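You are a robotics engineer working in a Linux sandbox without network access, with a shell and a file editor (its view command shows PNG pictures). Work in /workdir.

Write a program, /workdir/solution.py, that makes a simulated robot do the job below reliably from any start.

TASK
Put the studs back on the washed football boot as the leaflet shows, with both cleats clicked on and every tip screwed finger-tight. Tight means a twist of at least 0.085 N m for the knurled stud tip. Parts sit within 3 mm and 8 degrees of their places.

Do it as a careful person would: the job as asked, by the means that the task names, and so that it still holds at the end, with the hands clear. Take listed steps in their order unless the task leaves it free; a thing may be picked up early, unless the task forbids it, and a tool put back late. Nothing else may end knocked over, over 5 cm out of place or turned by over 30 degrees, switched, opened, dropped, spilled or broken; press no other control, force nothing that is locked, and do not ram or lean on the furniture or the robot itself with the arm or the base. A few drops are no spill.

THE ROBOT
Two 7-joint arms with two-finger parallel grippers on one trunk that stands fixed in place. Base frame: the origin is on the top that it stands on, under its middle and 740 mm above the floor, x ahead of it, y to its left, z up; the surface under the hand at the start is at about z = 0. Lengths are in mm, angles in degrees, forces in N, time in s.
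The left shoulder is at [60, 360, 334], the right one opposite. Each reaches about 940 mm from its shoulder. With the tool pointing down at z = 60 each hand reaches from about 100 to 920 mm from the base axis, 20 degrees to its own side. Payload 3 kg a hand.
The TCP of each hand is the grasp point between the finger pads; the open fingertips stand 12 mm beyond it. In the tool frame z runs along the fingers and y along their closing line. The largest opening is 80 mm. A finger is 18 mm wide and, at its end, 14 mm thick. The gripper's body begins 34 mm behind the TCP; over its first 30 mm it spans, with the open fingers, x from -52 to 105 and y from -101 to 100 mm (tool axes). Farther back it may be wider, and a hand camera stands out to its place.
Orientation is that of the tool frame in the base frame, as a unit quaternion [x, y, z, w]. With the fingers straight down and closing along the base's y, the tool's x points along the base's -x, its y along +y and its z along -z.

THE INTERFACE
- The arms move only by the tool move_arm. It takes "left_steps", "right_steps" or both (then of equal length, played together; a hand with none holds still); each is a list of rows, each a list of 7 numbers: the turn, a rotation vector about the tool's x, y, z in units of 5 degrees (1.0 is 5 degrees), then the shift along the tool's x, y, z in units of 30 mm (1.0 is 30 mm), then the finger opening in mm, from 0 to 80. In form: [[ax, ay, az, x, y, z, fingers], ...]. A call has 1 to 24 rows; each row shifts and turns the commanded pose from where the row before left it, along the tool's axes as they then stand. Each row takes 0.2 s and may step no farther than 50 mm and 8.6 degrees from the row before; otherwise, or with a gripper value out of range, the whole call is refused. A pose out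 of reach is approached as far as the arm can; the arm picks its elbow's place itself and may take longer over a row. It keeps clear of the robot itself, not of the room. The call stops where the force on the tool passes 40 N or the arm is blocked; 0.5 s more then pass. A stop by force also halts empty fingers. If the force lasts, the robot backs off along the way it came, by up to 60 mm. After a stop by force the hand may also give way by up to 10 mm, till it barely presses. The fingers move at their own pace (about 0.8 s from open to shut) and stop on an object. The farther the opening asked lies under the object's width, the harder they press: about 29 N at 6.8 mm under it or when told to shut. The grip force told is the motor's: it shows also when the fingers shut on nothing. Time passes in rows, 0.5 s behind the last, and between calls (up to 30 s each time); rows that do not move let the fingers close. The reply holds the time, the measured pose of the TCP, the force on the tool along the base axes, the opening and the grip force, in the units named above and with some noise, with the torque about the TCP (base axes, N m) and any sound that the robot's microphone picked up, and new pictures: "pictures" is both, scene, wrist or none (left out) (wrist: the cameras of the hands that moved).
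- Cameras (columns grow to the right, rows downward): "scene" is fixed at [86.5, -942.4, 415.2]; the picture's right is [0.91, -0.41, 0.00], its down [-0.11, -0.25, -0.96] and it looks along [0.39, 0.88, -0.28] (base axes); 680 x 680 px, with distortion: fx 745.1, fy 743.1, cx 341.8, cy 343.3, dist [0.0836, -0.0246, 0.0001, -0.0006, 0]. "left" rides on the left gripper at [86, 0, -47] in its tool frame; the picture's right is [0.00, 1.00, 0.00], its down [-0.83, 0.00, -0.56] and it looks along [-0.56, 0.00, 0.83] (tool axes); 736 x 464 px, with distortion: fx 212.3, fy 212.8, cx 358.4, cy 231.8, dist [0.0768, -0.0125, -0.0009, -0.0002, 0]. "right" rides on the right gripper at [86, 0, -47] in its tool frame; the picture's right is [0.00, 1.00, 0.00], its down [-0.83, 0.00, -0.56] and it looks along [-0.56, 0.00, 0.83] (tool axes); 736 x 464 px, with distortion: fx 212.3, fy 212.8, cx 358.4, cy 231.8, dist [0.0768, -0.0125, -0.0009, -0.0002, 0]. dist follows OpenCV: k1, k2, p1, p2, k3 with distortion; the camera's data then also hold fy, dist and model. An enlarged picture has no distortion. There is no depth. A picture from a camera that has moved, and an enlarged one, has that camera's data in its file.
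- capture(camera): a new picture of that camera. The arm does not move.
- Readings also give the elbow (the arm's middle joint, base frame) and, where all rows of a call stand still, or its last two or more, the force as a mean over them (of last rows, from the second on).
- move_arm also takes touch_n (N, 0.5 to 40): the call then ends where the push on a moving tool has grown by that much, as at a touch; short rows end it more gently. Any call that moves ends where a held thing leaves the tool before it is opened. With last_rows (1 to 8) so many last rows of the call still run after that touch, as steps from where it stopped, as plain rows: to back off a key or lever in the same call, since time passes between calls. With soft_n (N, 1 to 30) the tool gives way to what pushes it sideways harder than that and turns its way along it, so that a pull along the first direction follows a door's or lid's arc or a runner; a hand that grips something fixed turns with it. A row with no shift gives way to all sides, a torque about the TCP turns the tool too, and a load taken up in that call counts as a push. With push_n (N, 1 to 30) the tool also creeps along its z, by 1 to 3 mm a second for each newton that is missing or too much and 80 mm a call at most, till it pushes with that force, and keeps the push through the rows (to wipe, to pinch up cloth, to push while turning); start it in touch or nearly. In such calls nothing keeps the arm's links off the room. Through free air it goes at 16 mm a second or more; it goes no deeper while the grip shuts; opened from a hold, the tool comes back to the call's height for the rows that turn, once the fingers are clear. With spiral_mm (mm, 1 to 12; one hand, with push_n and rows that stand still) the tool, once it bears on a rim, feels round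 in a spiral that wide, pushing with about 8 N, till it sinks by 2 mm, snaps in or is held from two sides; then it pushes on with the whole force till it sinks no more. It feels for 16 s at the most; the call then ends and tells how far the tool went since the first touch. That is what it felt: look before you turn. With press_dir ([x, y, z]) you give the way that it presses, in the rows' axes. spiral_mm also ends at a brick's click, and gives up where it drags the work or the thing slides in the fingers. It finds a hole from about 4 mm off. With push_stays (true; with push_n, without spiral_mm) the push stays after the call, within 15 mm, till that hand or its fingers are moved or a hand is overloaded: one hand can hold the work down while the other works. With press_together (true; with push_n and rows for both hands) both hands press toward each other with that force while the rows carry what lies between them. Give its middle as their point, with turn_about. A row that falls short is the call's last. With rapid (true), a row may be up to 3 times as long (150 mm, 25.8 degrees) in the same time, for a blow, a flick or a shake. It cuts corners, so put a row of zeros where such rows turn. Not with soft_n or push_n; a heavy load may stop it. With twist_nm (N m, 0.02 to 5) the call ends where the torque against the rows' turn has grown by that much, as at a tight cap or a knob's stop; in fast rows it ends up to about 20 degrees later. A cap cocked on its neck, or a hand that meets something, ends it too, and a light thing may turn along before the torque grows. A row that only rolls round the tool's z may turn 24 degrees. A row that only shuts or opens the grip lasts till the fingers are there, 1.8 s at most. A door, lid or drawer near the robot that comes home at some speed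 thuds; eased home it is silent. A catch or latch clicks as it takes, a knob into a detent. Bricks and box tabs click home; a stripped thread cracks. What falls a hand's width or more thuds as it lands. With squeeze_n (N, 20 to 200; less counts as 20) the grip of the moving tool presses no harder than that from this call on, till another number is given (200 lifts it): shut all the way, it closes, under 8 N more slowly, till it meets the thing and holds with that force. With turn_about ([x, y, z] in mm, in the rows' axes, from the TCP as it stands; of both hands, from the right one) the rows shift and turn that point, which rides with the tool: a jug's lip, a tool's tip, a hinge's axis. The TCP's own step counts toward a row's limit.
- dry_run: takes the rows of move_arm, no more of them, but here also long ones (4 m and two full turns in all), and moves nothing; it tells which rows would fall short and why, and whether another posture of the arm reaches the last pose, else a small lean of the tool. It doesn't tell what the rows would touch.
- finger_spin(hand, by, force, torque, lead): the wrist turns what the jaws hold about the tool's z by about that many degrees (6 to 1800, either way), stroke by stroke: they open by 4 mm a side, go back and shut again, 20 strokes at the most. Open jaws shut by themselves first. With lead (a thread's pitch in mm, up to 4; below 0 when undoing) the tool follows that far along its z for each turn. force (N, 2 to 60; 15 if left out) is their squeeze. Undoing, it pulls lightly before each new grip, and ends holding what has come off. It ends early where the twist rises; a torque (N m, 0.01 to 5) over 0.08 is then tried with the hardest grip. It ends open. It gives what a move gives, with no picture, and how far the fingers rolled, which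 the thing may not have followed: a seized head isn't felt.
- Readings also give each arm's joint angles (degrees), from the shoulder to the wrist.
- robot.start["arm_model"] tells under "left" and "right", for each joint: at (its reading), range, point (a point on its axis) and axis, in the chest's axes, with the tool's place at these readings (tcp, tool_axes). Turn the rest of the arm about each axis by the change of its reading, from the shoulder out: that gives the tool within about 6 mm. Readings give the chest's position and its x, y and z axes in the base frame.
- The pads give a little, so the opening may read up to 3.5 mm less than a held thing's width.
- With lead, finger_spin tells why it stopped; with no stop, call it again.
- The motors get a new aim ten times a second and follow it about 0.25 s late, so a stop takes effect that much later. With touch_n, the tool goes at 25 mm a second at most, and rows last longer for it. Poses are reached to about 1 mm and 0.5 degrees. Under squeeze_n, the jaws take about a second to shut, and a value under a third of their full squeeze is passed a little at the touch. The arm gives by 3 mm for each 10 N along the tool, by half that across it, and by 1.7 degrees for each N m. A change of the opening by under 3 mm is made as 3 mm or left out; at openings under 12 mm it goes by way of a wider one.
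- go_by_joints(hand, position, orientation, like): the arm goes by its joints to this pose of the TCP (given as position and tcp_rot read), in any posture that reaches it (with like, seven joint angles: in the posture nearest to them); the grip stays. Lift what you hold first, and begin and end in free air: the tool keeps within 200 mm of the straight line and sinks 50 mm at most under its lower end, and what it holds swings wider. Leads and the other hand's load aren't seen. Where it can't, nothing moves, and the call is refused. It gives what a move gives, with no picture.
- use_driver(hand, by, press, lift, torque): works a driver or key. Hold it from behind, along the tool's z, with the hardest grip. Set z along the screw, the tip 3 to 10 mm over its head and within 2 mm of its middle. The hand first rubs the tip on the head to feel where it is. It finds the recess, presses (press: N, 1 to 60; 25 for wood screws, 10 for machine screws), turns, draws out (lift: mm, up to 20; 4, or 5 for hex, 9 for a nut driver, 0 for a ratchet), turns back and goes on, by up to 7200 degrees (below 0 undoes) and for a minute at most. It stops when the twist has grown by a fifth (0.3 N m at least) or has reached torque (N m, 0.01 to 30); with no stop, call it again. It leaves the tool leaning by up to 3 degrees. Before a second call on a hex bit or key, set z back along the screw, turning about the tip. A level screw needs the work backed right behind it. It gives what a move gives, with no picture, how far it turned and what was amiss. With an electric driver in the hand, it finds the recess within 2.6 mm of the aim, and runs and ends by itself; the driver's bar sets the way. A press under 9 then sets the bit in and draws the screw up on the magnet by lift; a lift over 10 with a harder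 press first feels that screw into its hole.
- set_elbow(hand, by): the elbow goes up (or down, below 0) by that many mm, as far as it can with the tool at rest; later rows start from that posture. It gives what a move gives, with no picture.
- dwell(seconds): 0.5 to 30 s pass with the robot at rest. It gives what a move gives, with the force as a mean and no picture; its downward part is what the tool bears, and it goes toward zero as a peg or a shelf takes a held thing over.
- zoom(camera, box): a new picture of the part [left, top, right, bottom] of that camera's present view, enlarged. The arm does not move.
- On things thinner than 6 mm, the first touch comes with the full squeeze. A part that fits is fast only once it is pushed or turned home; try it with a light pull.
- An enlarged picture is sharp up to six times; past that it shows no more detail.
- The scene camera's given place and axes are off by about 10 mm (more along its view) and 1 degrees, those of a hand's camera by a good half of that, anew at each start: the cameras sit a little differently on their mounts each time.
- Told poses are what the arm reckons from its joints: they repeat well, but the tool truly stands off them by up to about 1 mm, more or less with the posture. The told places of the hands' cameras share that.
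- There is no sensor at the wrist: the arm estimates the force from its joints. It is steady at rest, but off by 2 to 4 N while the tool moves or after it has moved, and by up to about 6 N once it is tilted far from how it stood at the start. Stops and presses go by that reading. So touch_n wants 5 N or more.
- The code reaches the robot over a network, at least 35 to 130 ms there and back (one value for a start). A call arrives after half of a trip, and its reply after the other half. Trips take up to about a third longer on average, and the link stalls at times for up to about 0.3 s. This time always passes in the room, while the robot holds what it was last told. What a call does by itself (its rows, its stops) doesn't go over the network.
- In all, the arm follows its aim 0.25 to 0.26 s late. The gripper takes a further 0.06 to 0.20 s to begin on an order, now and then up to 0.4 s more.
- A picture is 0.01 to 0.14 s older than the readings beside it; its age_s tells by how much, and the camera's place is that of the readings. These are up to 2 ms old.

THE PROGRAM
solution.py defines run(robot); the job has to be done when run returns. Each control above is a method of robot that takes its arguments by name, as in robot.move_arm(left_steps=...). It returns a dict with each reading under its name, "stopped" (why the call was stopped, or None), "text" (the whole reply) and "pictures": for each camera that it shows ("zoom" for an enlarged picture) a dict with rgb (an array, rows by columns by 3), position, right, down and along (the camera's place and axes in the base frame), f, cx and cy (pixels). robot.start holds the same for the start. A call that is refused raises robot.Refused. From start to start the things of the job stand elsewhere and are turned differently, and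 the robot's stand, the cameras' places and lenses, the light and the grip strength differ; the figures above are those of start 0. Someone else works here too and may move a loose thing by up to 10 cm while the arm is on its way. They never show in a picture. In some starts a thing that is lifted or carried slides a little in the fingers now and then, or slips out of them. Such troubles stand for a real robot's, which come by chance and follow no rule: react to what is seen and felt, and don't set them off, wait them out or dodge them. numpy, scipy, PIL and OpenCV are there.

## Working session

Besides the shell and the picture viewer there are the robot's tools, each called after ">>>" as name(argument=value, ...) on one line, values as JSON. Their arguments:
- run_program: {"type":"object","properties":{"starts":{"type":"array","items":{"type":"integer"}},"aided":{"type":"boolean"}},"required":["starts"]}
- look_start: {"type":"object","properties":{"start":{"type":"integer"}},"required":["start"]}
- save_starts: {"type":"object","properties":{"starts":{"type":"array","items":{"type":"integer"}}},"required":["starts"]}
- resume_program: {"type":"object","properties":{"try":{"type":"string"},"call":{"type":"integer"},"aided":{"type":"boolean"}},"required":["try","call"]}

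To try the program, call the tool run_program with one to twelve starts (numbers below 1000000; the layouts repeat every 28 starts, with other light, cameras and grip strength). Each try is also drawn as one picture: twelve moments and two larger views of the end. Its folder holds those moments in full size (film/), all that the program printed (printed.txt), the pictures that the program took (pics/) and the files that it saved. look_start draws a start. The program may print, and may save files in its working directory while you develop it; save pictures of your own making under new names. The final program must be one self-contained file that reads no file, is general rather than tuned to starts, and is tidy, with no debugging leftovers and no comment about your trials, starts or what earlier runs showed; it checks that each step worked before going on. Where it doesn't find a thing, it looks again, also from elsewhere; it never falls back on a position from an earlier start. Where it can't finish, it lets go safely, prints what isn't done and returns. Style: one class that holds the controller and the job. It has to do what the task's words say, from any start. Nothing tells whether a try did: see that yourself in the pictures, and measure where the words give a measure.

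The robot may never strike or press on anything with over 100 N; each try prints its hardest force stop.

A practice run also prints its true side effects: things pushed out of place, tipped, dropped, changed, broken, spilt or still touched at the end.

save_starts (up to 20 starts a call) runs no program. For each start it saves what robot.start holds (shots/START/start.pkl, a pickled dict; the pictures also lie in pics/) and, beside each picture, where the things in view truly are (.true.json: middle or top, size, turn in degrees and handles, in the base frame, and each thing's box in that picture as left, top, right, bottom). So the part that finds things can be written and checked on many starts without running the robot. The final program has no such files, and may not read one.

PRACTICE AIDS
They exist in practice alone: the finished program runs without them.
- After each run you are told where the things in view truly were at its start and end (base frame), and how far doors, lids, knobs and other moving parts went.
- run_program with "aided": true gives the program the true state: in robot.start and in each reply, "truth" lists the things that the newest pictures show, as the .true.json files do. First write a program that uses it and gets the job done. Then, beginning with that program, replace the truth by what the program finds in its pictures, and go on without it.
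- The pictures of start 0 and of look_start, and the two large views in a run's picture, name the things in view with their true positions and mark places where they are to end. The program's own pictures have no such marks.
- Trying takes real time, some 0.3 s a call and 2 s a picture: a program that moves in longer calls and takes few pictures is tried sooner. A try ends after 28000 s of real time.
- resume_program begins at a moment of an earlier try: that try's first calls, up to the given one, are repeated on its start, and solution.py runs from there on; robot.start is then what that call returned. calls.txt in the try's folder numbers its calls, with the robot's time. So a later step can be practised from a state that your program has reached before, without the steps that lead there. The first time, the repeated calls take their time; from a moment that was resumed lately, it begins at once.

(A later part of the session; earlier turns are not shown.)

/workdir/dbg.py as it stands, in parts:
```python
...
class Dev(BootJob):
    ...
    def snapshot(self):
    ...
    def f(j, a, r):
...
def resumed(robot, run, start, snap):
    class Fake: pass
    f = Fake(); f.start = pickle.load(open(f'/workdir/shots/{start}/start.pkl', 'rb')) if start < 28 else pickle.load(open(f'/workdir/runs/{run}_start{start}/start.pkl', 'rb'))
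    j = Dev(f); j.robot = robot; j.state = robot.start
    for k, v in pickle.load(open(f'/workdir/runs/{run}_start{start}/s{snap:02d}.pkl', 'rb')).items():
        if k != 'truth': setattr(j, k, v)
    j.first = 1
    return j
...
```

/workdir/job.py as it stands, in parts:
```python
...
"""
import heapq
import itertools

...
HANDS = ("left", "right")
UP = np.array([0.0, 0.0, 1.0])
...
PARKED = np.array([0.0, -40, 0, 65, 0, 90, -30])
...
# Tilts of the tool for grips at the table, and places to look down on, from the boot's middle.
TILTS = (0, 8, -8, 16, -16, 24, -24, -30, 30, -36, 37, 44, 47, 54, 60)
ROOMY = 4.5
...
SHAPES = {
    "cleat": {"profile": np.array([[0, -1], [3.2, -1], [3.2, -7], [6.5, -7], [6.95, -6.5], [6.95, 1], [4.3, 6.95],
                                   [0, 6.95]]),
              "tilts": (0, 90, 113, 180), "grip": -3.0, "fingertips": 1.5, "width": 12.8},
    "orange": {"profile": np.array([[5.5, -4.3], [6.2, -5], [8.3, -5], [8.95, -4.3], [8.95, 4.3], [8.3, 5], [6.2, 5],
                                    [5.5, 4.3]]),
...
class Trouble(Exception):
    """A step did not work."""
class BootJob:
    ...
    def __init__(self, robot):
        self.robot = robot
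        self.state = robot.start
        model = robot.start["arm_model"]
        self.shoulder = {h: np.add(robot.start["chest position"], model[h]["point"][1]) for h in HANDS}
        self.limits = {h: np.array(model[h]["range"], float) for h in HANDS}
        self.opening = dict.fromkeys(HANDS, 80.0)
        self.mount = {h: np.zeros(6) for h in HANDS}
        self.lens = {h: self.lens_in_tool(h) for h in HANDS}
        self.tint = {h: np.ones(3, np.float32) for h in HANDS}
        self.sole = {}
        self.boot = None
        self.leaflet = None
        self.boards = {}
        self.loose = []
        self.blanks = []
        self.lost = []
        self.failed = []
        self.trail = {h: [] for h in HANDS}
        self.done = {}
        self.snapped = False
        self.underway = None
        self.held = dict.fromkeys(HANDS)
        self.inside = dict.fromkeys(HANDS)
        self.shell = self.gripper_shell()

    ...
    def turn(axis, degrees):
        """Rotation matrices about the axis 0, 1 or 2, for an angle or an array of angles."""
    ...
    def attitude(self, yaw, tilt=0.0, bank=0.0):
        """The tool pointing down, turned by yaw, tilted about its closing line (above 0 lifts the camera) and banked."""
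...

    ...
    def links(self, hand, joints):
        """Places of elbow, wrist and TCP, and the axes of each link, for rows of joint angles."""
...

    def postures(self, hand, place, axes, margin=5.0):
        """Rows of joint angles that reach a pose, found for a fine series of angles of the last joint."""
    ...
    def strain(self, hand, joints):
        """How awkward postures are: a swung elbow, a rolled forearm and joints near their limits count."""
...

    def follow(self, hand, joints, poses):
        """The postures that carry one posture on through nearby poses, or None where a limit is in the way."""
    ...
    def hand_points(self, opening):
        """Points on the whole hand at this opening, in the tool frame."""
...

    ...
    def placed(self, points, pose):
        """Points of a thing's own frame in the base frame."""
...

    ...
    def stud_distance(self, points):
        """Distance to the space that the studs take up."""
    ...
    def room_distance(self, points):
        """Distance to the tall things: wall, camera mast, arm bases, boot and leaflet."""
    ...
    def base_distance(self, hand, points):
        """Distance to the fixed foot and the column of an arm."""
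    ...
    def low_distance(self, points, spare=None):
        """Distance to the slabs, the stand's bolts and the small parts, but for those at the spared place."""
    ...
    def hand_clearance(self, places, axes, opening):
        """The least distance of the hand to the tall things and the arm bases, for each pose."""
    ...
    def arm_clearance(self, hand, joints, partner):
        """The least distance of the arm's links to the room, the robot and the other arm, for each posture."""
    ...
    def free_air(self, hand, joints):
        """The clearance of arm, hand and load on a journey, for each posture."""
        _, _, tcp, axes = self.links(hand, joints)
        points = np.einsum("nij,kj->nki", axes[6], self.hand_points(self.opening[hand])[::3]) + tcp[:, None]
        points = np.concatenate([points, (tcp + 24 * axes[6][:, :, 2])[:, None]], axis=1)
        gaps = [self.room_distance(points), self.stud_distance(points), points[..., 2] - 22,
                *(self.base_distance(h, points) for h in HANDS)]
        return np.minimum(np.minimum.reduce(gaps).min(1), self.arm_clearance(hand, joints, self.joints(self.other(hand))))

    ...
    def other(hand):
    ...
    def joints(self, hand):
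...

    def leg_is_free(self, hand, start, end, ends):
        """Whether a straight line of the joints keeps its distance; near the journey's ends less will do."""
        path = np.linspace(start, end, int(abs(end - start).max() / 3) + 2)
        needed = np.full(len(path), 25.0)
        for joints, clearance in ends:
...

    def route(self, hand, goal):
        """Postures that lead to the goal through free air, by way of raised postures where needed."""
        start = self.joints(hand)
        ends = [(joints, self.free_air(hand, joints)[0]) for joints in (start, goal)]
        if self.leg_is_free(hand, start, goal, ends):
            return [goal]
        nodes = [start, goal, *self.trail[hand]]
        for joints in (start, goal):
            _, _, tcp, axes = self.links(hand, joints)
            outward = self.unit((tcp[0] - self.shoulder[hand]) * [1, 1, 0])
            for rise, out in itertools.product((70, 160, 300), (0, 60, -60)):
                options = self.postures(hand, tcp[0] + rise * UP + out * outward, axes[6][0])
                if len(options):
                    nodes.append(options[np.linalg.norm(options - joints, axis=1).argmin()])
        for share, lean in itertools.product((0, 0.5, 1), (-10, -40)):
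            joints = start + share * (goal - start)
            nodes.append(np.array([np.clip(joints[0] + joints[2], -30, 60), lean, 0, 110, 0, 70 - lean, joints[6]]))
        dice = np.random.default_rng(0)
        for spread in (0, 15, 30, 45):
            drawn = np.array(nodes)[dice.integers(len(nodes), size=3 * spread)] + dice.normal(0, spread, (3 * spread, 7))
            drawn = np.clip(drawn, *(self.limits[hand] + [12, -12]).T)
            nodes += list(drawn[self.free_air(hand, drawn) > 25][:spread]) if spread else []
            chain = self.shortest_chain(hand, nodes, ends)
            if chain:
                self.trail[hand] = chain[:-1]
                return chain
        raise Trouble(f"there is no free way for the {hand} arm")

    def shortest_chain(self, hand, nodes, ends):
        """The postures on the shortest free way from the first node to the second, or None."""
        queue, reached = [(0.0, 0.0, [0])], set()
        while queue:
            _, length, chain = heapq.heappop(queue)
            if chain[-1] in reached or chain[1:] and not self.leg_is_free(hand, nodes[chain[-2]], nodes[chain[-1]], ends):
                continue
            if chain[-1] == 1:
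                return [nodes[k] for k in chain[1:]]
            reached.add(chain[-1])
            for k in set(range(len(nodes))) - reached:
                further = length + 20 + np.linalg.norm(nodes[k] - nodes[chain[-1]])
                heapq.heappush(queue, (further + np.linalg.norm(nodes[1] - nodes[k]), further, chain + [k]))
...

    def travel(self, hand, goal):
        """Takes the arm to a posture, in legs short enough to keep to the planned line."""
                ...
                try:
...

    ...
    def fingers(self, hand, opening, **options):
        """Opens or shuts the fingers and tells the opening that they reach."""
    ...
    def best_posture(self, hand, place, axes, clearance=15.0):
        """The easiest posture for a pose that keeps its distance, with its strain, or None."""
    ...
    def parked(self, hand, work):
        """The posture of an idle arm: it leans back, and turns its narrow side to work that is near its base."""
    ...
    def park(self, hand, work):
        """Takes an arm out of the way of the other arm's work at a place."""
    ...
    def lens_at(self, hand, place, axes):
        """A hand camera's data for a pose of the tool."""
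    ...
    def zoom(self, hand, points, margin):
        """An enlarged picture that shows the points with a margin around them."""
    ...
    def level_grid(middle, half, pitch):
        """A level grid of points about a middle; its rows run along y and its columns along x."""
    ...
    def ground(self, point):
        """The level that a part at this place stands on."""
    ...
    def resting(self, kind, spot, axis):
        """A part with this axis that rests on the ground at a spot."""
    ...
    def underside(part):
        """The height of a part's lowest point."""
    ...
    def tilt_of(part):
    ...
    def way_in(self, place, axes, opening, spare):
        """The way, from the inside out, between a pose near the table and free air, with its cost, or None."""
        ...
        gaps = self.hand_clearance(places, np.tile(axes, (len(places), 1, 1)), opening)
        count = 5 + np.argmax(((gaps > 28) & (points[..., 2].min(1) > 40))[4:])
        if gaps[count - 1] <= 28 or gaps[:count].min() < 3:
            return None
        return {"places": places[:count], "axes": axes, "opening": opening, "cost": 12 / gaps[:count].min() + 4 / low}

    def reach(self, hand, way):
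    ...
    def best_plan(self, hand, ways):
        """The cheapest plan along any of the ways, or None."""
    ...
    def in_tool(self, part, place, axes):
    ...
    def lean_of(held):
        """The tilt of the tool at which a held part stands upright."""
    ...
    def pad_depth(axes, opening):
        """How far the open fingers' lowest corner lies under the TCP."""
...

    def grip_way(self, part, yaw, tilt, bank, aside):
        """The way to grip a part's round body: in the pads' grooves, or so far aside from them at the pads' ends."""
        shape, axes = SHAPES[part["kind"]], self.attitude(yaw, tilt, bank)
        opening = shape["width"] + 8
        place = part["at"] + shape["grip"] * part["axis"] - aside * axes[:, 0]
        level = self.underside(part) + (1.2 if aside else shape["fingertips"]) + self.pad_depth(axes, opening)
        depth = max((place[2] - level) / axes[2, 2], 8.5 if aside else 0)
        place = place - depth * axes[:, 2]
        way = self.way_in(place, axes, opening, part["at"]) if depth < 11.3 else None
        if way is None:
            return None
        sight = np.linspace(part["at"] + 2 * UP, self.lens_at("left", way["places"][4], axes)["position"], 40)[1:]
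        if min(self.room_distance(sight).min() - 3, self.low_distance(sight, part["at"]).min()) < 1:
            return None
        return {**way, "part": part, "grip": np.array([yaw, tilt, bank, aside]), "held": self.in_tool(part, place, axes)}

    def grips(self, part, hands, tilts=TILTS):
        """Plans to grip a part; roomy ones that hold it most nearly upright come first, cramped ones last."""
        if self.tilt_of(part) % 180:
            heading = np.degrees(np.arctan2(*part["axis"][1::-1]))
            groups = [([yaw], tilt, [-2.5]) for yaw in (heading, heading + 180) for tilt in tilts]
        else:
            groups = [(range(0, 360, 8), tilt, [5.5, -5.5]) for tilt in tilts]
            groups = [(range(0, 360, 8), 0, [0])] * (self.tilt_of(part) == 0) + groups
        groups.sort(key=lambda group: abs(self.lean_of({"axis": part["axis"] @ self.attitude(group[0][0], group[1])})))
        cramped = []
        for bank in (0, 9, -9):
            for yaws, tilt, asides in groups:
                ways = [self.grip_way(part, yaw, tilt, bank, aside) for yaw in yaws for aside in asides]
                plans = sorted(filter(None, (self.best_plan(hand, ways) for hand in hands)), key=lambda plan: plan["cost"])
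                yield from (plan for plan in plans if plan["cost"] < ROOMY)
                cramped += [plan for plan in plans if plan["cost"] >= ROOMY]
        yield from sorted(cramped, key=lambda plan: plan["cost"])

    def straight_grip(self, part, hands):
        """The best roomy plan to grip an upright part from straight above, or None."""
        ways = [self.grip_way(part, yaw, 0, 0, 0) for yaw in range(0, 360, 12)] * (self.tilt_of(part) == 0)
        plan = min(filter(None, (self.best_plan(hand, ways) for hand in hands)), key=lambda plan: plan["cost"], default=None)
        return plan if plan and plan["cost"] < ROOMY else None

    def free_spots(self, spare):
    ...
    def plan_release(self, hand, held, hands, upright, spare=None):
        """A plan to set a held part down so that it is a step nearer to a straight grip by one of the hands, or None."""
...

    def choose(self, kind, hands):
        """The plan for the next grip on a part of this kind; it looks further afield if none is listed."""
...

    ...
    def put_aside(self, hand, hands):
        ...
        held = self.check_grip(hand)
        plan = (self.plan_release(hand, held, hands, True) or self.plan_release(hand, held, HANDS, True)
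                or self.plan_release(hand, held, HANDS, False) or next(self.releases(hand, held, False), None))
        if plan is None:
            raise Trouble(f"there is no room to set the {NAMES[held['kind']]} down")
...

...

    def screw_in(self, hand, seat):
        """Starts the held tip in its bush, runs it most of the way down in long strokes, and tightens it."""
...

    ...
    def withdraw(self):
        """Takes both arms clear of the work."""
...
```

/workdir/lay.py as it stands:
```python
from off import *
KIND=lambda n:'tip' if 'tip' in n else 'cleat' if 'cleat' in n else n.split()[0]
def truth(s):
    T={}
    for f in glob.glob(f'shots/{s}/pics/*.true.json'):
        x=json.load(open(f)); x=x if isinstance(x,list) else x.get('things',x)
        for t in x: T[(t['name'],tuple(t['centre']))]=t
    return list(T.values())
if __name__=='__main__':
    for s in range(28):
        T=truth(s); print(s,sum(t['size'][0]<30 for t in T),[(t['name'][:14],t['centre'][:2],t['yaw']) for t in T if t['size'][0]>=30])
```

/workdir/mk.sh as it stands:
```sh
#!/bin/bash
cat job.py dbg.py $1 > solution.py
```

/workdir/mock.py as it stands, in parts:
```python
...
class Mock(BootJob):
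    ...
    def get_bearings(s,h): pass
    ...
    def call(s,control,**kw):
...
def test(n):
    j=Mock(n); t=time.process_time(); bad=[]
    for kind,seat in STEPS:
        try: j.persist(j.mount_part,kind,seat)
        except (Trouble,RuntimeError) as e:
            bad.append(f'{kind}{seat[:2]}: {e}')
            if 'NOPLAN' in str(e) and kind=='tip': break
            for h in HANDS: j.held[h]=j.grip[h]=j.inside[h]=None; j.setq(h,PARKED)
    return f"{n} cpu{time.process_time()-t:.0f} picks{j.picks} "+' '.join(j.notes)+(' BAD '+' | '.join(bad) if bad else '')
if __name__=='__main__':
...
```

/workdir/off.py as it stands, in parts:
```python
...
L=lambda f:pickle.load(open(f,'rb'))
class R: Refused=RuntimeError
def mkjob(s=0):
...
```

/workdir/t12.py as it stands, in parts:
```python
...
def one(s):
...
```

```bash
cd /workdir && kill -- -$(cat /tmp/bash_jobs.1000/c885803e147b/pid); python - <<'E'
m=open('mock.py').read()
m=m.replace("p.imap(","p.imap_unordered(")
m=m.replace("""    j=Mock(n); t=time.process_time(); bad=[]
""","""    j=Mock(n); t=time.process_time(); bad=[]
    import signal,traceback
    def alarm(sig,fr): raise RuntimeError('NOPLAN TIMEOUT '+'>'.join(f.name for f in traceback.extract_stack(fr) if f.filename.endswith('job.py')))
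    signal.signal(signal.SIGALRM,alarm); signal.alarm(int(os.environ.get('LIM',150)))
""").replace("""    return f"{n} cpu""","""    signal.alarm(0)
    return f"{n} cpu""")
open('mock.py','w').write(m)
E
cat > t23.py <<'E'
from mock import *
import cProfile,pstats
pr=cProfile.Profile(); pr.enable(); print(test(int(sys.argv[1]))); pr.disable()
pstats.Stats(pr).sort_stats('cumtime').print_stats('job.py',22)
E
LIM=100 python t23.py 0 | cut -c1-400 | grep -v '^$' | sed 's#/workdir/##'
```

```text
Still running in the background as job /tmp/bash_jobs.1000/6f48a3545b39 (pid 5747).
```

```bash
cd /workdir && kill -- -$(cat /tmp/bash_jobs.1000/6f48a3545b39/pid); cat /tmp/bash_jobs.1000/6f48a3545b39/stdout | head; sed -i 's/class R: Refused=RuntimeError/class R: Refused=KeyboardInterrupt/' off.py; LIM=100 timeout 300 python t23.py 0 | cut -c1-400 | grep -v '^$' | sed 's#/workdir/##'
```

```text
0 cpu100 picks19 c[-78 144]:r0 t[-81 -38]:l-24 t[ 74 113]:r-16 t[ -60 -122]:l-24 t[ -40 -342]:l-8 t[   3 -234]/180:r37 BAD tip[ 29. -50.]: NOPLAN TIMEOUT persist>mount_part>fetch>plan_fetch>plan_release><genexpr>>plan_release>releases>ground
         46016009 function calls (45955275 primitive calls) in 100.009 seconds
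   Ordered by: cumulative time
   List reduced from 431 to 104 due to restriction <'job.py'>
   List reduced from 104 to 22 due to restriction <22>
   ncalls  tottime  percall  cumtime  percall filename:lineno(function)
       14    0.000    0.000  100.001    7.143 job.py:1442(persist)
       14    0.001    0.000  100.001    7.143 job.py:1418(mount_part)
       14    0.000    0.000   85.031    6.074 job.py:1267(fetch)
       21    0.002    0.000   79.047    3.764 job.py:1183(plan_fetch)
  361/170    0.003    0.000   49.238    0.290 job.py:1171(plan_release)
    70775    9.442    0.000   48.560    0.001 job.py:1005(way_in)
      261    0.001    0.000   43.681    0.167 job.py:1177(<genexpr>)
      176    0.883    0.005   41.505    0.236 job.py:1150(releases)
      433    0.017    0.000   30.115    0.070 job.py:1111(grips)
    32487    0.496    0.000   27.114    0.001 job.py:288(room_distance)
     2757    0.053    0.000   26.019    0.009 job.py:1020(reach)
     8994    0.117    0.000   24.173    0.003 job.py:1095(grip_way)
     3724    0.218    0.000   21.878    0.006 job.py:324(hand_clearance)
   195793    5.181    0.000   20.513    0.000 job.py:245(box_distance)
     7599    0.025    0.000   17.564    0.002 job.py:1030(best_plan)
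     5854    0.274    0.000   16.167    0.003 job.py:329(arm_clearance)
     3033    0.002    0.000   13.495    0.004 job.py:1124(<genexpr>)
       41    0.040    0.001   13.273    0.324 job.py:1279(plan_seat)
     2757    0.114    0.000   13.096    0.005 job.py:480(best_posture)
     2896    1.608    0.001   10.741    0.004 job.py:185(follow)
    32487    1.915    0.000    9.558    0.000 job.py:264(boot_distance)
       42    0.002    0.000    9.394    0.224 job.py:1129(straight_grip)
```

```bash
cd /workdir && python - <<'E'
s=open('job.py').read()
def rep(a,b):
    global s
    assert s.count(a)==1,(s.count(a),a)
    s=s.replace(a,b)
a=s.index('    def grip_way('); b=s.index('    def choose(')
s=s[:a]+'''    def grip_way(self, part, yaw, tilt, bank, aside):
        """The way to grip a part's round body: in the pads' grooves, or so far aside from them at the pads' ends."""
        shape, axes = SHAPES[part["kind"]], self.attitude(yaw, tilt, bank)
        opening = shape["width"] + 8
        place = part["at"] + shape["grip"] * part["axis"] - aside * axes[:, 0]
        level = self.underside(part) + (1.2 if aside else shape["fingertips"]) + self.pad_depth(axes, opening)
        depth = max((place[2] - level) / axes[2, 2], 9 if aside else 0)
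        place = place - depth * axes[:, 2]
        way = self.way_in(place, axes, opening, part["at"]) if depth < 11.3 else None
        if way is None:
            return None
        sight = np.linspace(part["at"] + 2 * UP, self.lens_at("left", way["places"][4], axes)["position"], 40)[1:]
        if min(self.room_distance(sight).min() - 3, self.low_distance(sight, part["at"]).min()) < 1:
            return None
        return {**way, "part": part, "grip": np.array([yaw, tilt, bank, aside]), "held": self.in_tool(part, place, axes)}

    def grips(self, part, tilts=TILTS, banks=(0, 9, -9)):
        """Plans to grip a part; roomy ones that hold it most nearly upright come first, cramped ones last."""
        if self.tilt_of(part) % 180:
            heading = np.degrees(np.arctan2(*part["axis"][1::-1]))
            groups = [([yaw], tilt, [np.clip(-tilt / 6, -2, 2) or 2]) for yaw in (heading, heading + 180) for tilt in tilts]
        else:
            groups = [(range(0, 360, 8), tilt, [5.5, -5.5]) for tilt in tilts]
            groups = [(range(0, 360, 8), 0, [0])] * (self.tilt_of(part) == 0) + groups
        groups.sort(key=lambda group: abs(self.lean_of({"axis": part["axis"] @ self.attitude(group[0][0], group[1])})))
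        cramped = []
        for bank, (yaws, tilt, asides) in itertools.product(banks, groups):
            ways = [self.grip_way(part, yaw, tilt, bank, aside) for yaw in yaws for aside in asides if aside or not bank]
            plans = sorted(filter(None, (self.best_plan(hand, ways) for hand in self.sole)), key=lambda plan: plan["cost"])
            yield from (plan for plan in plans if plan["cost"] < ROOMY)
            cramped += [plan for plan in plans if plan["cost"] >= ROOMY]
        yield from sorted(cramped, key=lambda plan: plan["cost"])

    def straight_grip(self, part, hands):
        """The best roomy plan to grip an upright part from straight above, or None."""
        ways = [self.grip_way(part, yaw, 0, 0, 0) for yaw in range(0, 360, 12)] * (self.tilt_of(part) == 0)
        plan = min(filter(None, (self.best_plan(hand, ways) for hand in hands)), key=lambda plan: plan["cost"], default=None)
        return plan if plan and plan["cost"] < ROOMY else None

    def free_spots(self, spare):
        """Places with room to set a part down: on the table, the roomiest first, and then on the block."""
        spots = self.level_grid([400, self.boot[1], 5], (240, 480), 40).reshape(-1, 3)
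        room = np.minimum.reduce([self.room_distance(spots + 90 * UP) - 25, self.room_distance(spots),
                                  1.5 * self.low_distance(spots, spare),
                                  *(self.base_distance(hand, spots) - 60 for hand in HANDS)])
        stretch = np.max([np.linalg.norm((spots - self.shoulder[hand])[:, :2], axis=1) for hand in HANDS], axis=0)
        order = np.argsort(stretch / 5 - np.minimum(room, 110))
        spots = list(spots[order][room[order] > 50][::2][:24])
        if "block" in self.boards:
            rim = np.array([[x, y, 45] for x in (-64, -25, 25, 64) for y in (-38, 0, 38) if abs(x) == 64 or y])
            spots += [spot for spot in self.placed(rim, self.boards["block"])
                      if all(np.linalg.norm((spot - part["at"])[:2]) > 30 for part in self.loose)]
        return spots

    def releases(self, hand, held, tilts, spare, every=False):
        """Plans to set a held part down with the tool at these tilts: the best one for each spot, or every one."""
        for tilt, spot in itertools.product(tilts, self.free_spots(spare)):
            ways = []
            for yaw in range(0, 360, 20):
                axes = self.attitude(yaw, tilt)
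                part = self.resting(held["kind"], spot, axes @ held["axis"])
                place = part["at"] - axes @ held["at"]
                place[2] = max(place[2], self.ground(spot) + self.pad_depth(axes, 0) + 0.6)
                way = self.way_in(place, axes, SHAPES[held["kind"]]["width"] + 8, spare)
                rests = min(SHAPES[held["kind"]]["tilts"], key=lambda tilt: abs(tilt - self.tilt_of(part)))
                axis = self.turn(2, np.degrees(np.arctan2(*part["axis"][1::-1]))) @ self.turn(1, rests) @ UP
                ways.append(way and {**way, "part": {**self.resting(held["kind"], spot, axis), "merit": 2.0}})
                if place[2] + (self.shell @ axes[2]).min() < 2.5:
                    break
            yield from filter(None, (self.best_plan(hand, group) for group in (np.c_[ways] if every else [ways])))

    def plan_standing(self, hand, held, hands, spare):
        """A plan to stand a held part up where one of the hands can grip it from straight above, or None."""
        lean = self.lean_of(held)
        key = hand, held["kind"], round(lean), round(held["at"][0]), tuple(hands)
        if key not in self.memo and -52 < lean < 62:
            slacks = (0, 3, 6) if held["kind"] == "tip" else (0, 9, 18)
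            plans = self.releases(hand, held, [lean - np.sign(lean) * slack for slack in slacks[:1 + 2 * (abs(lean) > 28)]], spare)
            self.memo[key] = next((plan for plan in plans if plan["cost"] < 6 and self.straight_grip(plan["part"], hands)), None)
        return self.memo.get(key)

    def plan_lying(self, hand, held, spare):
        """A plan to lay a held part down where a slanted grip can stand it up next, or None."""
        lean = self.lean_of(held)
        tilt = np.clip(lean - np.copysign(90, lean), -28, 44)
        for plan in itertools.islice(self.releases(hand, held, [tilt], spare, every=True), 80):
            if self.tilt_of(plan["part"]) > 90 or any(
                    grip["cost"] < ROOMY and self.plan_standing(grip["hand"], grip["held"], HANDS, spare)
                    for grip in self.grips(plan["part"], (47, 44, -30), [0])):
                return plan
        return None

    def plan_fetch(self, parts, hands):
        """The plan for a straight grip on one of the parts, else for a grip that leads to one, else None."""
        self.memo = {}
        for part in parts:
            plan = self.straight_grip(part, hands)
            if plan:
                return plan
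        for part, standing in itertools.product(parts, (True, False)):
            for plan in self.grips(part):
                if (self.plan_standing(plan["hand"], plan["held"], HANDS if self.tilt_of(part) else hands, part["at"])
                        if standing else self.plan_lying(plan["hand"], plan["held"], part["at"])):
                    return plan
                if standing and self.tilt_of(part) > 150:
                    break
        return None

'''+s[b:]
rep('''        plan = (self.plan_release(hand, held, hands, True) or self.plan_release(hand, held, HANDS, True)
                or self.plan_release(hand, held, HANDS, False) or next(self.releases(hand, held, False), None))
''','''        self.memo = {}
        plan = (self.plan_standing(hand, held, hands, None) or self.plan_standing(hand, held, HANDS, None)
                or self.plan_lying(hand, held, None) or next(self.releases(hand, held, [0], None), None))
''')
rep('''        self.failed = []
''','''        self.failed = []
        self.memo = {}
''')
rep('44, 47, 54, 60)','44, 47, 50, 55, 60)')
open('job.py','w').write(s)
E
LIM=100 timeout 550 python mock.py 0 16 5 8 11 20 24 26
```

```text
0 cpu34 picks21 c[-78 144]:r0 t[-81 -38]:l-24 t[ 74 113]:r-16 t[ -60 -122]:l-24 t[ -40 -342]:l-8 t[   3 -234]/180:r44 t[190 120]/90:l50
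16 cpu40 picks19 c[-74  60]:l-30 c[-71 106]:r47 t[  56 -162]:r-8 t[  89 -314]:l0 t[ 108 -236]/180:r50 t[  70 -400]/90:r47 BAD cleat[  0. -27.]: there is no free way for the left arm
8 cpu34 picks17 c[183 186]:l0 c[ 24 150]:l50c6 t[-101 -134]/90:l30 t[150   0]/90:r47 BAD tip[ 29. -50.]: NOPLAN tip ['left', 'right'] [-74.  20.]/0
5 cpu60 picks17 c[67 -1]:r50c5 c[67 -1]/90:l-30 c[160  40]/90:r47 t[-87  -3]:r-8b9 t[-73 -55]:l-30c6 BAD tip[ 29. -50.]: there is no free way for the right arm
20 cpu35 picks19 c[-68 369]:r-16 t[ -35 -364]:l-8 t[ 121 -225]/90:r50 t[  40 -326]/135:r37 t[230 120]/90:l50
11 cpu72 picks18 c[-82  57]:r-30c6 t[-65 -86]:l50b-9c6 t[-65 -86]:l-30c7 t[ -35 -335]:l-8 t[  37 -346]:l0 t[ -20 -388]:r-8 BAD tip[ 29. -50.]: NOPLAN tip ['left', 'right'] [ -40. -115.]/0
24 cpu38 picks17 w[-20 175]:r0 t[   6 -148]:l-24 t[94 98]/90:l-8 t[190  40]/90:l50 BAD tip[ 29. -50.]: NOPLAN tip ['left', 'right'] [  61. -141.]/0
26 cpu35 picks21 c[ 35 188]:r0 t[  59 -174]:l-8 t[ -70 -240]:l-8 t[ -56 -157]:l0 t[  36 -382]:r-8 t[-24 190]/90:r0 t[210 160]/90:l47
Trying again: there is no free way for the right arm
Trying again: there is no free way for the right arm
Trying again: there is no free way for the right arm
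Trying again: there is no free way for the right arm
Trying again: there is no free way for the right arm
Trying again: there is no free way for the left arm
Trying again: there is no free way for the left arm
Trying again: there is no free way for the left arm
Trying again: there is no free way for the left arm
Trying again: there is no free way for the left arm
Trying again: there is no free way for the left arm
```

```bash
cd /workdir && cat > t24.py <<'E'
from mock import *
n=int(sys.argv[1]); j=Mock(n); j.loose=[dict(w) for w in j.world]
p=min(j.loose,key=lambda p:np.linalg.norm(p['at'][:2]-j.boot[:2]-eval(sys.argv[2]))); print(p['kind'],p['at'],j.tilt_of(p))
for bank in eval(sys.argv[3]) if len(sys.argv)>3 else (0,):
  for tilt in sorted(TILTS):
    ways=[w for w in (j.grip_way(p,y,tilt,bank,a) for y in range(0,360,8) for a in (5.5,-5.5)) if w]
    if not ways: continue
    out=f'b{bank} t{tilt} yaws{sorted(set(int(w["grip"][0]) for w in ways))} c{min(w["cost"] for w in ways):.1f}'
    for h in HANDS:
        best=(-99,None)
        for w in ways:
            o=j.postures(h,w['places'][0],w['axes'])[::3]
            if len(o):
                g=j.arm_clearance(h,o,j.parked(j.other(h),p['at']))
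                if g.max()>best[0]: best=(g.max(),o[g.argmax()].round())
        pl=j.best_plan(h,ways)
        out+=f' | {h[0]} gap{best[0]:.0f} '+(f"c{pl['cost']:.1f} {pl['inmost'].round().astype(int)}" if pl else '-')
    print(out)
E
python t24.py 8 -74,20; python t24.py 5 -73,-55;  python t24.py 16 -74,60
```

```text
tip [216.  20.   8.] 0
b0 t-30 yaws[336, 344] c1.4 | l gap44 - | r gap44 -
b0 t-24 yaws[336, 344] c1.7 | l gap57 - | r gap57 -
tip [ 167. -105.    8.] 0
b0 t-36 yaws[24] c3.5 | l gap42 c6.7 [  38   46   49  124  -76   73 -196] | r gap59 -
b0 t-30 yaws[0, 24, 352] c1.7 | l gap45 c5.6 [  38   44   47  125  -74   64 -198] | r gap57 -
b0 t-24 yaws[0, 8] c3.3 | l gap1 - | r gap57 -
cleat [216. 110.   7.] 0
b0 t-30 yaws[0, 8, 16, 336, 344, 352] c1.6 | l gap66 c4.4 [  79   17  -16  160 -112   24 -184] | r gap62 c4.8 [124  42 -45 139 -24   3 104]
b0 t47 yaws[152, 168] c2.4 | l gap65 - | r gap48 c3.9 [ 81  38   3 119 -54  60 -24]
b0 t50 yaws[144, 152, 168] c3.3 | l gap62 - | r gap44 c4.2 [ 85  39   0 118 -53  62 -24]
```

```bash
cd /workdir && cat > t25.py <<'E'
from mock import *
n=int(sys.argv[1]); j=Mock(n); j.loose=[dict(w) for w in j.world]
p=min(j.loose,key=lambda p:np.linalg.norm(p['at'][:2]-j.boot[:2]-eval(sys.argv[2]))); print(p['kind'],p['at'],j.tilt_of(p))
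g=eval(sys.argv[3]); w=j.grip_way(p,*g,5.5) or j.grip_way(p,*g,-5.5); print(w['places'], j.hand_clearance(w['places'],np.tile(w['axes'],(len(w['places']),1,1)),20))
for h in HANDS:
    idle=j.parked(j.other(h),p['at'])
    o=j.postures(h,w['places'][0],w['axes']); g=j.arm_clearance(h,o,idle); st=j.strain(h,o)
    for k in np.argsort(st+99*(g<8))[:60:12]:
        c=j.follow(h,o[k],[(q,w['axes']) for q in w['places'][1:]])
        print(h,o[k].round(),g[k].round(),st[k].round(1),None if c is None else (c[-1].round(),j.arm_clearance(h,c,idle).round()))
E
python t25.py 8 -74,20 344,-24,0; python t24.py 8 -74,20 9,-9,18,-18 | cut -c1-200
```

```text
tip [216.  20.   8.] 0
[[207.65  22.39  15.48]
 [207.65  22.39  23.48]
 [202.18  23.96  36.27]
 [196.7   25.53  49.06]
 [191.23  27.1   61.85]
 [185.76  28.67  74.64]
 [180.28  30.24  87.43]
 [174.81  31.81 100.22]
 [169.34  33.38 113.01]
 [163.86  34.95 125.8 ]] [ 8.27  8.27 13.77 17.42 17.41 17.37 17.21 17.82 20.81 29.2 ]
left [116.  33. -29. 162.  25. -19.  52.] 23.0 1.5 None
left [121.  34. -36. 163.  13. -18.  62.] 37.0 1.5 None
left [125.  36. -43. 163.  -1. -18.  74.] 44.0 1.7 None
left [129.  39. -51. 162. -22. -19.  92.] 43.0 2.0 None
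left [ 104.   27.  -37.  146. -117.    4. -187.] 50.0 3.6 None
right [127.  35. -44. 150.   0.   9. 103.] 11.0 1.8 None
right [-55. -34. 136. 150.  -6.   9. 108.] 20.0 5.3 None
right [134.  39. -46. 149.  23.  11.  86.] -24.0 1.2 None
right [139.  43. -48. 148.  39.  13.  74.] -47.0 1.5 None
right [150.  55. -54. 144.  63.  24.  58.] -70.0 3.2 None
tip [216.  20.   8.] 0
b9 t-30 yaws[352] c2.9 | l gap48 - | r gap24 -
b-9 t-30 yaws[336] c1.9 | l gap36 - | r gap36 -
b18 t-30 yaws[0] c2.1 | l gap51 c6.0 [  58   19    8  153 -135   29 -166] | r gap30 -
```

```bash
cd /workdir && python - <<'E'
s=open('job.py').read()
def rep(a,b):
    global s
    assert s.count(a)==1,(s.count(a),a)
    s=s.replace(a,b)
a=s.index('    def leg_is_free('); b=s.index('    def travel(')
s=s[:a]+'''    def route(self, hand, goal):
        """Postures that lead to the goal through free air: two trees grow toward each other from the journey's ends."""
        ends = np.array([self.joints(hand), goal])
        end_gaps = self.free_air(hand, ends)

        def farthest(first, second):
            path = np.linspace(first, second, int(abs(second - first).max() / 2.5) + 2)
            near_ends = end_gaps - 2 + margin / 50 * np.maximum(abs(path[:, None] - ends).max(2) - 5, 0)
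            for start in range(0, len(path), 12):
                tight = self.free_air(hand, path[start:start + 12]) < np.minimum(near_ends[start:start + 12].min(1), margin)
                if tight.any():
                    return path[max(start + tight.argmax() - 2, 0)]
            return second

        def grown(tree, aim):
            branch = min(tree, key=lambda branch: np.linalg.norm((branch[-1] - aim)[:6]))
            tree.append(branch + [farthest(branch[-1], aim)])
            return tree[-1]

        dice = np.random.default_rng(len(self.failed))
        for margin, rounds in ((25, 80), (14, 200), (8, 300)):
            trees = [[ends[0]]], [[ends[1]]]
            aims = [(0, ends[0])] + [(k, aim) for rise in (80, 200) for k in (0, 1) for aim in self.raised(hand, ends[k], rise)]
            aims += [(k % 2, None) for k in range(rounds)]
            for k, aim in aims:
                if aim is None:
                    aim = trees[k][dice.integers(len(trees[k]))][-1]
                    aim = aim + dice.normal(0, dice.choice([6, 15, 30]), 7) + dice.uniform(0, 0.4) * (PARKED - aim)
                here = grown(trees[k], np.clip(aim, *(self.limits[hand] + [4, -4]).T))
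                there = grown(trees[1 - k], here[-1])
                if (here[-1] == there[-1]).all():
                    nodes = (here[:-1] + there[::-1])[::1 - 2 * k]
                    chain = [0]
                    while chain[-1] < len(nodes) - 1:
                        chain.append(next((far for far in range(len(nodes) - 1, chain[-1] + 1, -1)
                                           if farthest(nodes[chain[-1]], nodes[far]) is nodes[far]), chain[-1] + 1))
                    return [nodes[k] for k in chain[1:]]
        raise Trouble(f"there is no free way for the {hand} arm")

    def raised(self, hand, joints, rise):
        """The nearest posture, if there is one, that holds the tool so much higher."""
        _, _, tcp, axes = self.links(hand, joints)
        options = self.postures(hand, tcp[0] + rise * UP, axes[6][0])
        return options[np.argsort(np.linalg.norm(options - joints, axis=1))[:1]]

'''+s[b:]
rep('import heapq\n','')
rep('''        self.trail = {h: [] for h in HANDS}\n''','')
rep('''        count = 5 + np.argmax(((gaps > 28) & (points[..., 2].min(1) > 40))[4:])
        if gaps[count - 1] <= 28 or gaps[:count].min() < 3:
            return None
        return {"places": places[:count], "axes": axes, "opening": opening, "cost": 12 / gaps[:count].min() + 4 / low}
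''','''        room = np.minimum(np.minimum(gaps, points[..., 2].min(1) - 12), 28) - 1.2 * np.arange(len(places))
        count = 5 + np.where(np.minimum.accumulate(gaps) < 3, -99, room)[4:].argmax()
        if gaps[:count].min() < 3 or gaps[count - 1] < 10:
            return None
        cost = 12 / gaps[:count].min() + 4 / low + max(28 - gaps[count - 1], 0) / 20
        return {"places": places[:count], "axes": axes, "opening": opening, "cost": cost}
''')
rep('''        gaps = [self.room_distance(points), self.stud_distance(points), points[..., 2] - 22,''','''        gaps = [self.room_distance(points), self.stud_distance(points), points[..., 2] - 15,''')
open('job.py','w').write(s)
m=open('mock.py').read()
m=m.replace("    def screw_in(","""    def route(s,h,goal):
        t=time.process_time(); r=super().route(h,goal); t=time.process_time()-t
        if t>3 or len(r)>3: s.notes.append(f'R{len(r)}/{t:.0f}s')
        return r
    def screw_in(""")
open('mock.py','w').write(m)
E
LIM=150 timeout 570 python mock.py 16 5 8 11 10 6
```

```text
16 cpu35 picks20 c[-74  60]:l-30 c[-71 106]:r47 R4/4s t[  56 -162]:r-8 t[  89 -314]:l0 t[ 108 -236]/180:r50 R5/0s t[  70 -400]/90:r47
5 cpu57 picks17 c[67 -1]:r50c5 c[67 -1]/90:l-30 c[160  40]/90:r47 t[-87  -3]:r-8b9 t[-73 -55]:l-30c5 R4/1s BAD tip[ 29. -50.]: there is no free way for the right arm
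8 cpu35 picks17 c[183 186]:l0 c[ 24 150]:l50c6 R4/0s t[-101 -134]/90:l30 R4/1s t[150   0]/90:r47 BAD tip[ 29. -50.]: NOPLAN tip ['left', 'right'] [-74.  20.]/0
11 cpu61 picks18 c[-82  57]:r-30c6 t[-65 -86]:l50b-9c6 R4/5s R4/1s t[ -35 -335]:l-8 t[  37 -346]:l0 t[ -20 -388]:r-8 R4/0s BAD tip[ 29. -50.]: NOPLAN tip ['left', 'right'] [ -40. -115.]/0
10 cpu99 picks21 c[-39 363]:l-8 o[  5 387]:l-8 o[  5 337]:l8 w[  6 287]:l-8 w[ 55 337]:l-8 t[  25 -154]:l-24 t[-71 -66]:l50 BAD tip[-29. -50.]: NOPLAN tip ['left', 'right'] [ 79. -74.]/0 [-59.  63.]/0
6 cpu55 picks21 c[-27 155]:r-30 t[ -56 -268]:r-8 t[ 89 -41]:r-16 t[ 119 -243]:r0 t[  66 -357]:r0 t[88 24]:l-8
Trying again: there is no free way for the right arm
Trying again: there is no free way for the right arm
Trying again: there is no free way for the right arm
Trying again: there is no free way for the right arm
Trying again: there is no free way for the right arm
```

```bash
cd /workdir && (python t24.py 10 79,-74 0,9,-9| cut -c1-220; python t24.py 10 -59,63 0,9,-9 | cut -c1-220; python t24.py 8 -74,20 | cut -c1-200) > v/o1.txt & cd /workdir; (python t24.py 11 -40,-115 0,9,-9| cut -c1-220; python t24.py 24 61,-141 0,9,-9 | cut -c1-220) > v/o2.txt; wait; cat v/o1.txt v/o2.txt
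```

```text
tip [369.  76.   8.] 0
tip [231. 213.   8.] 0
b0 t-30 yaws[352] c5.5 | l gap32 - | r gap17 -
tip [216.  20.   8.] 0
b0 t-36 yaws[344] c2.9 | l gap26 - | r gap26 -
b0 t-30 yaws[336, 344] c1.4 | l gap44 - | r gap44 -
b0 t-24 yaws[336, 344] c1.7 | l gap57 - | r gap57 -
tip [ 250.   -165.      6.85] 90
tip [ 351. -191.    8.] 0
```

```bash
cd /workdir && cat > t26.py <<'E'
from mock import *
def margin(j,p,v,offmax):
    yaw,tilt,bank,aside,off,depth=v
    off=np.clip(off,-offmax,offmax); aside=np.clip(aside,-6,6); depth=np.clip(depth,4,11)
    A=j.attitude(yaw,tilt,bank); op=SHAPES[p['kind']]['width']+8+2*abs(off)
    place=p['at']+SHAPES[p['kind']]['grip']*p['axis']-A@[aside,off,depth]
    P=j.hand_points(op)@A.T+place; n=len(j.shell)
    tall=np.minimum.reduce([j.room_distance(P),*(j.base_distance(h,P) for h in HANDS)]).min()
    low=j.low_distance(P[P[:,2]<60],p['at']).min()
    return min(tall,P[:n,2].min(),(P[n:,2].min()-j.ground(p['at']))*4,low*3),place,A
def best(n,rel,offmax):
    j=Mock(n); j.loose=[dict(w) for w in j.world]
    p=min(j.loose,key=lambda p:np.linalg.norm(p['at'][:2]-j.boot[:2]-rel)); rg=np.random.default_rng(0)
    V=rg.uniform([0,-36,-12,-6,-offmax,8],[360,60,12,6,offmax,11],(2500,6)); M=np.array([margin(j,p,v,offmax)[0] for v in V]); out=[]
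    for k in np.argsort(-M)[:8]:
        v,m=V[k],M[k]
        for i in range(350):
            w=v+rg.normal(0,1,6)*[5,4,3,1.5,5,.7]*rg.choice([.2,1]); w[3:]=np.clip(w[3:],[-6,-offmax,4],[6,offmax,11]); mm=margin(j,p,w,offmax)[0]
            if mm>m: v,m=w,mm
        if all(abs((v[0]-o[1][0]+180)%360-180)>20 or abs(v[1]-o[1][1])>20 for o in out):
            _,pl,A=margin(j,p,v,offmax); out.append((m,v,''.join(h[0] for h in HANDS if j.best_posture(h,pl,A,8))))
    return f'{n} {rel} off{offmax}: '+' ; '.join(f'{m:.1f} {v.round().astype(int)} {h}' for m,v,h in sorted(out,key=lambda o:-o[0])[:3])
def f(a): return best(*a)
if __name__=='__main__':
    from multiprocessing import Pool
    C=[(10,(79,-74)),(10,(-59,63)),(8,(-74,20)),(11,(-40,-115)),(24,(61,-141)),(14,(-31,73)),(5,(-73,-55)),(5,(67,-1))]
    with Pool(2) as p:
        for r in p.imap(f,[(n,r,o) for n,r in C for o in (0,29)]): print(r,flush=True)
E
timeout 550 python t26.py
```

```text
10 (79, -74) off0: -2.6 [200 -33 -11   6   0   8]  ; -4.1 [131 -12  -3   1   0  11] lr
10 (79, -74) off29: 4.2 [193 -34  -3   4  28  11]  ; -4.8 [136  -7 -13  -5 -14   9] lr
10 (-59, 63) off0: 5.7 [ -1 -35   0   4   0  11] lr ; 4.9 [189  53  -2  -5   0  11] lr
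10 (-59, 63) off29: 6.6 [181  53  -5  -6 -29  11] lr ; 5.2 [351 -34 -11   3  -6  11] l
8 (-74, 20) off0: 13.4 [359 -31   1   3   0  11] lr
8 (-74, 20) off29: 15.8 [ 15 -29   0   0 -23  11] lr ; 14.6 [353 -30   0   0  11  11] lr ; 9.3 [152  49   4  -6   0  10] lr
11 (-40, -115) off0: 5.1 [ 47 -33   0   1   0  11] l ; 2.7 [ 78 -35   5   3   0  11] lr ; 1.8 [ 12 -33  -1   1   0  10] lr
11 (-40, -115) off29: 15.4 [278  43   0  -6  29  11] lr ; 10.4 [ 82 -31   0   4 -29  10] lr ; 5.3 [ 14 -34  -3   5  19  11] lr
24 (61, -141) off0: 7.1 [346   3 -14  -1   0  11] lr ; 4.1 [235  38  -6   0   0  11] lr ; 2.5 [185 -24  -9   2   0   9] 
24 (61, -141) off29: 5.3 [234  38   0  -1  21   9] lr ; 5.1 [184 -23   0   2  17  10]  ; 4.3 [351   2  -8   3   0   9] lr
14 (-31, 73) off0: 0.9 [172  63   7  -5   0  11]  ; -1.8 [129  61  15  -2   0  11] 
14 (-31, 73) off29: 2.0 [159  61  -2  -2 -29  11] 
5 (-73, -55) off0: 11.8 [239  45 -12  -6   0  11] lr ; 9.3 [361 -33  -1   3   0  11] r
5 (-73, -55) off29: 16.1 [232  43   0  -3  24  10] lr ; 9.3 [ 44 -34  -3   5 -16  10] lr ; 9.3 [360 -33  -3   3   0  11] r
5 (67, -1) off0: 8.9 [187 -32   0   3   0  10] lr ; 7.2 [154 -33  -7   6   0  11] lr ; 6.7 [23 49 -7 -6  0 11] lr
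5 (67, -1) off29: 12.1 [161 -31  -1   6  29  11] lr ; 10.0 [26 48  2 -6 29 11] lr ; 9.9 [196 -32   0   4 -22  11] lr
```

```bash
cd /workdir
cat > exp23.py <<'E'
def run(robot):
    j = Dev(robot)
    for h in HANDS: j.get_bearings(h)
    out = []
    mid = j.placed(np.array([0, 10, 80.]), j.boot)
    for az in (90, 270, 120, 60, 240, 300, 0, 30, 330, 150, 210):
        best = None
        for h in HANDS:
            for tilt, dist, raised in itertools.product((110, 100, 90, 120, 75), (230, 280), (0,)):
                axes = j.attitude(az, tilt - 34 - 14 * 0)
                for flip in (0, 1):
                    A = axes if not flip else j.attitude(az + 180, -(tilt + 34) + 0)
                    lens = j.lens[h]
                    along = A @ lens['along']
                    place = mid - dist * along - A @ lens['position']
                    if abs(along[2]) > .5: continue
                    p = j.best_posture(h, place, A)
                    if p and j.hand_clearance(place[None], A[None], 20)[0] > 25 and (j.hand_points(20) @ A.T + place)[:, 2].min() > 45:
                        c = p[1] + 10 * abs(along[2])
                        if best is None or c < best[0]: best = c, h, p[0], place, along
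        if best is None: print(az, 'none'); continue
        c, h, q, place, along = best
        try:
            j.park(j.other(h), place); j.fingers(h, 80); j.travel(h, q); j.call('dwell', seconds=.5)
        except Trouble as e: print(az, e); continue
        p = j.zoom(h, j.placed(np.array([[0, -120, 120], [0, 120, 140], [0, 60, 10.]]), j.boot), 45)
        print(az, h, along.round(2)); out.append(p)
    pickle.dump(dict(pics=out, **j.snapshot()), open('boot.pkl', 'wb'))
    j.withdraw()
E
python - <<'E'
from mock import *
j=Mock(0)
for t in (0,30,60,90): print(t, j.attitude(0,t)@j.lens['left']['along'], j.attitude(0,-t)@j.lens['left']['along'])
E
```

```text
0 [ 0.56 -0.   -0.83] [ 0.56 -0.   -0.83]
30 [ 0.07 -0.   -1.  ] [ 0.9  -0.   -0.44]
60 [-0.44 -0.   -0.9 ] [ 1.   -0.    0.07]
90 [-0.83 -0.   -0.56] [ 0.83 -0.    0.56]
```

```bash
cd /workdir && cat > exp23.py <<'E'
def run(robot):
    j = Dev(robot)
    for h in HANDS: j.get_bearings(h)
    out = []
    mid = j.placed(np.array([0, 10, 0.]), j.boot)
    for az in (90, 270, 120, 60, 240, 300, 0, 30, 330, 150, 210, 105, 255):
        best = None
        for h in HANDS:
            for tilt, dist, height, off in itertools.product((-50, -38, -25), (200, 250, 300), (60, 90, 130), (0, -25, 25)):
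                A = j.attitude(az + off, tilt)
                place = mid - dist * np.array([np.cos(np.radians(az)), np.sin(np.radians(az)), 0]) + height * UP - A @ j.lens[h]['position']
                c = abs(height - 70) / 20 + abs(off) / 25 + (tilt + 50) / 25 + dist / 100
                if best and best[0] < c: continue
                if j.hand_clearance(place[None], A[None], 80)[0] < 25 or (j.hand_points(80) @ A.T + place)[:, 2].min() < 35: continue
                p = j.best_posture(h, place, A)
                if p and (best is None or c + p[1] < best[0]): best = c + p[1], h, p[0], place, (tilt, dist, height, off)
        if best is None: print(az, 'none'); continue
        c, h, q, place, how = best
        try:
            j.park(j.other(h), place); j.travel(h, q); j.call('dwell', seconds=.5)
        except Trouble as e: print(az, e); continue
        p = j.zoom(h, j.placed(np.array([[0, -100, 120], [0, 100, 120], [0, 60, 30.]]), j.boot), 50)
        print(az, h, how); out.append(p)
    pickle.dump(dict(pics=out, **j.snapshot()), open('boot.pkl', 'wb'))
    j.withdraw()
E
./mk.sh exp23.py
```

```text
(no output)
```

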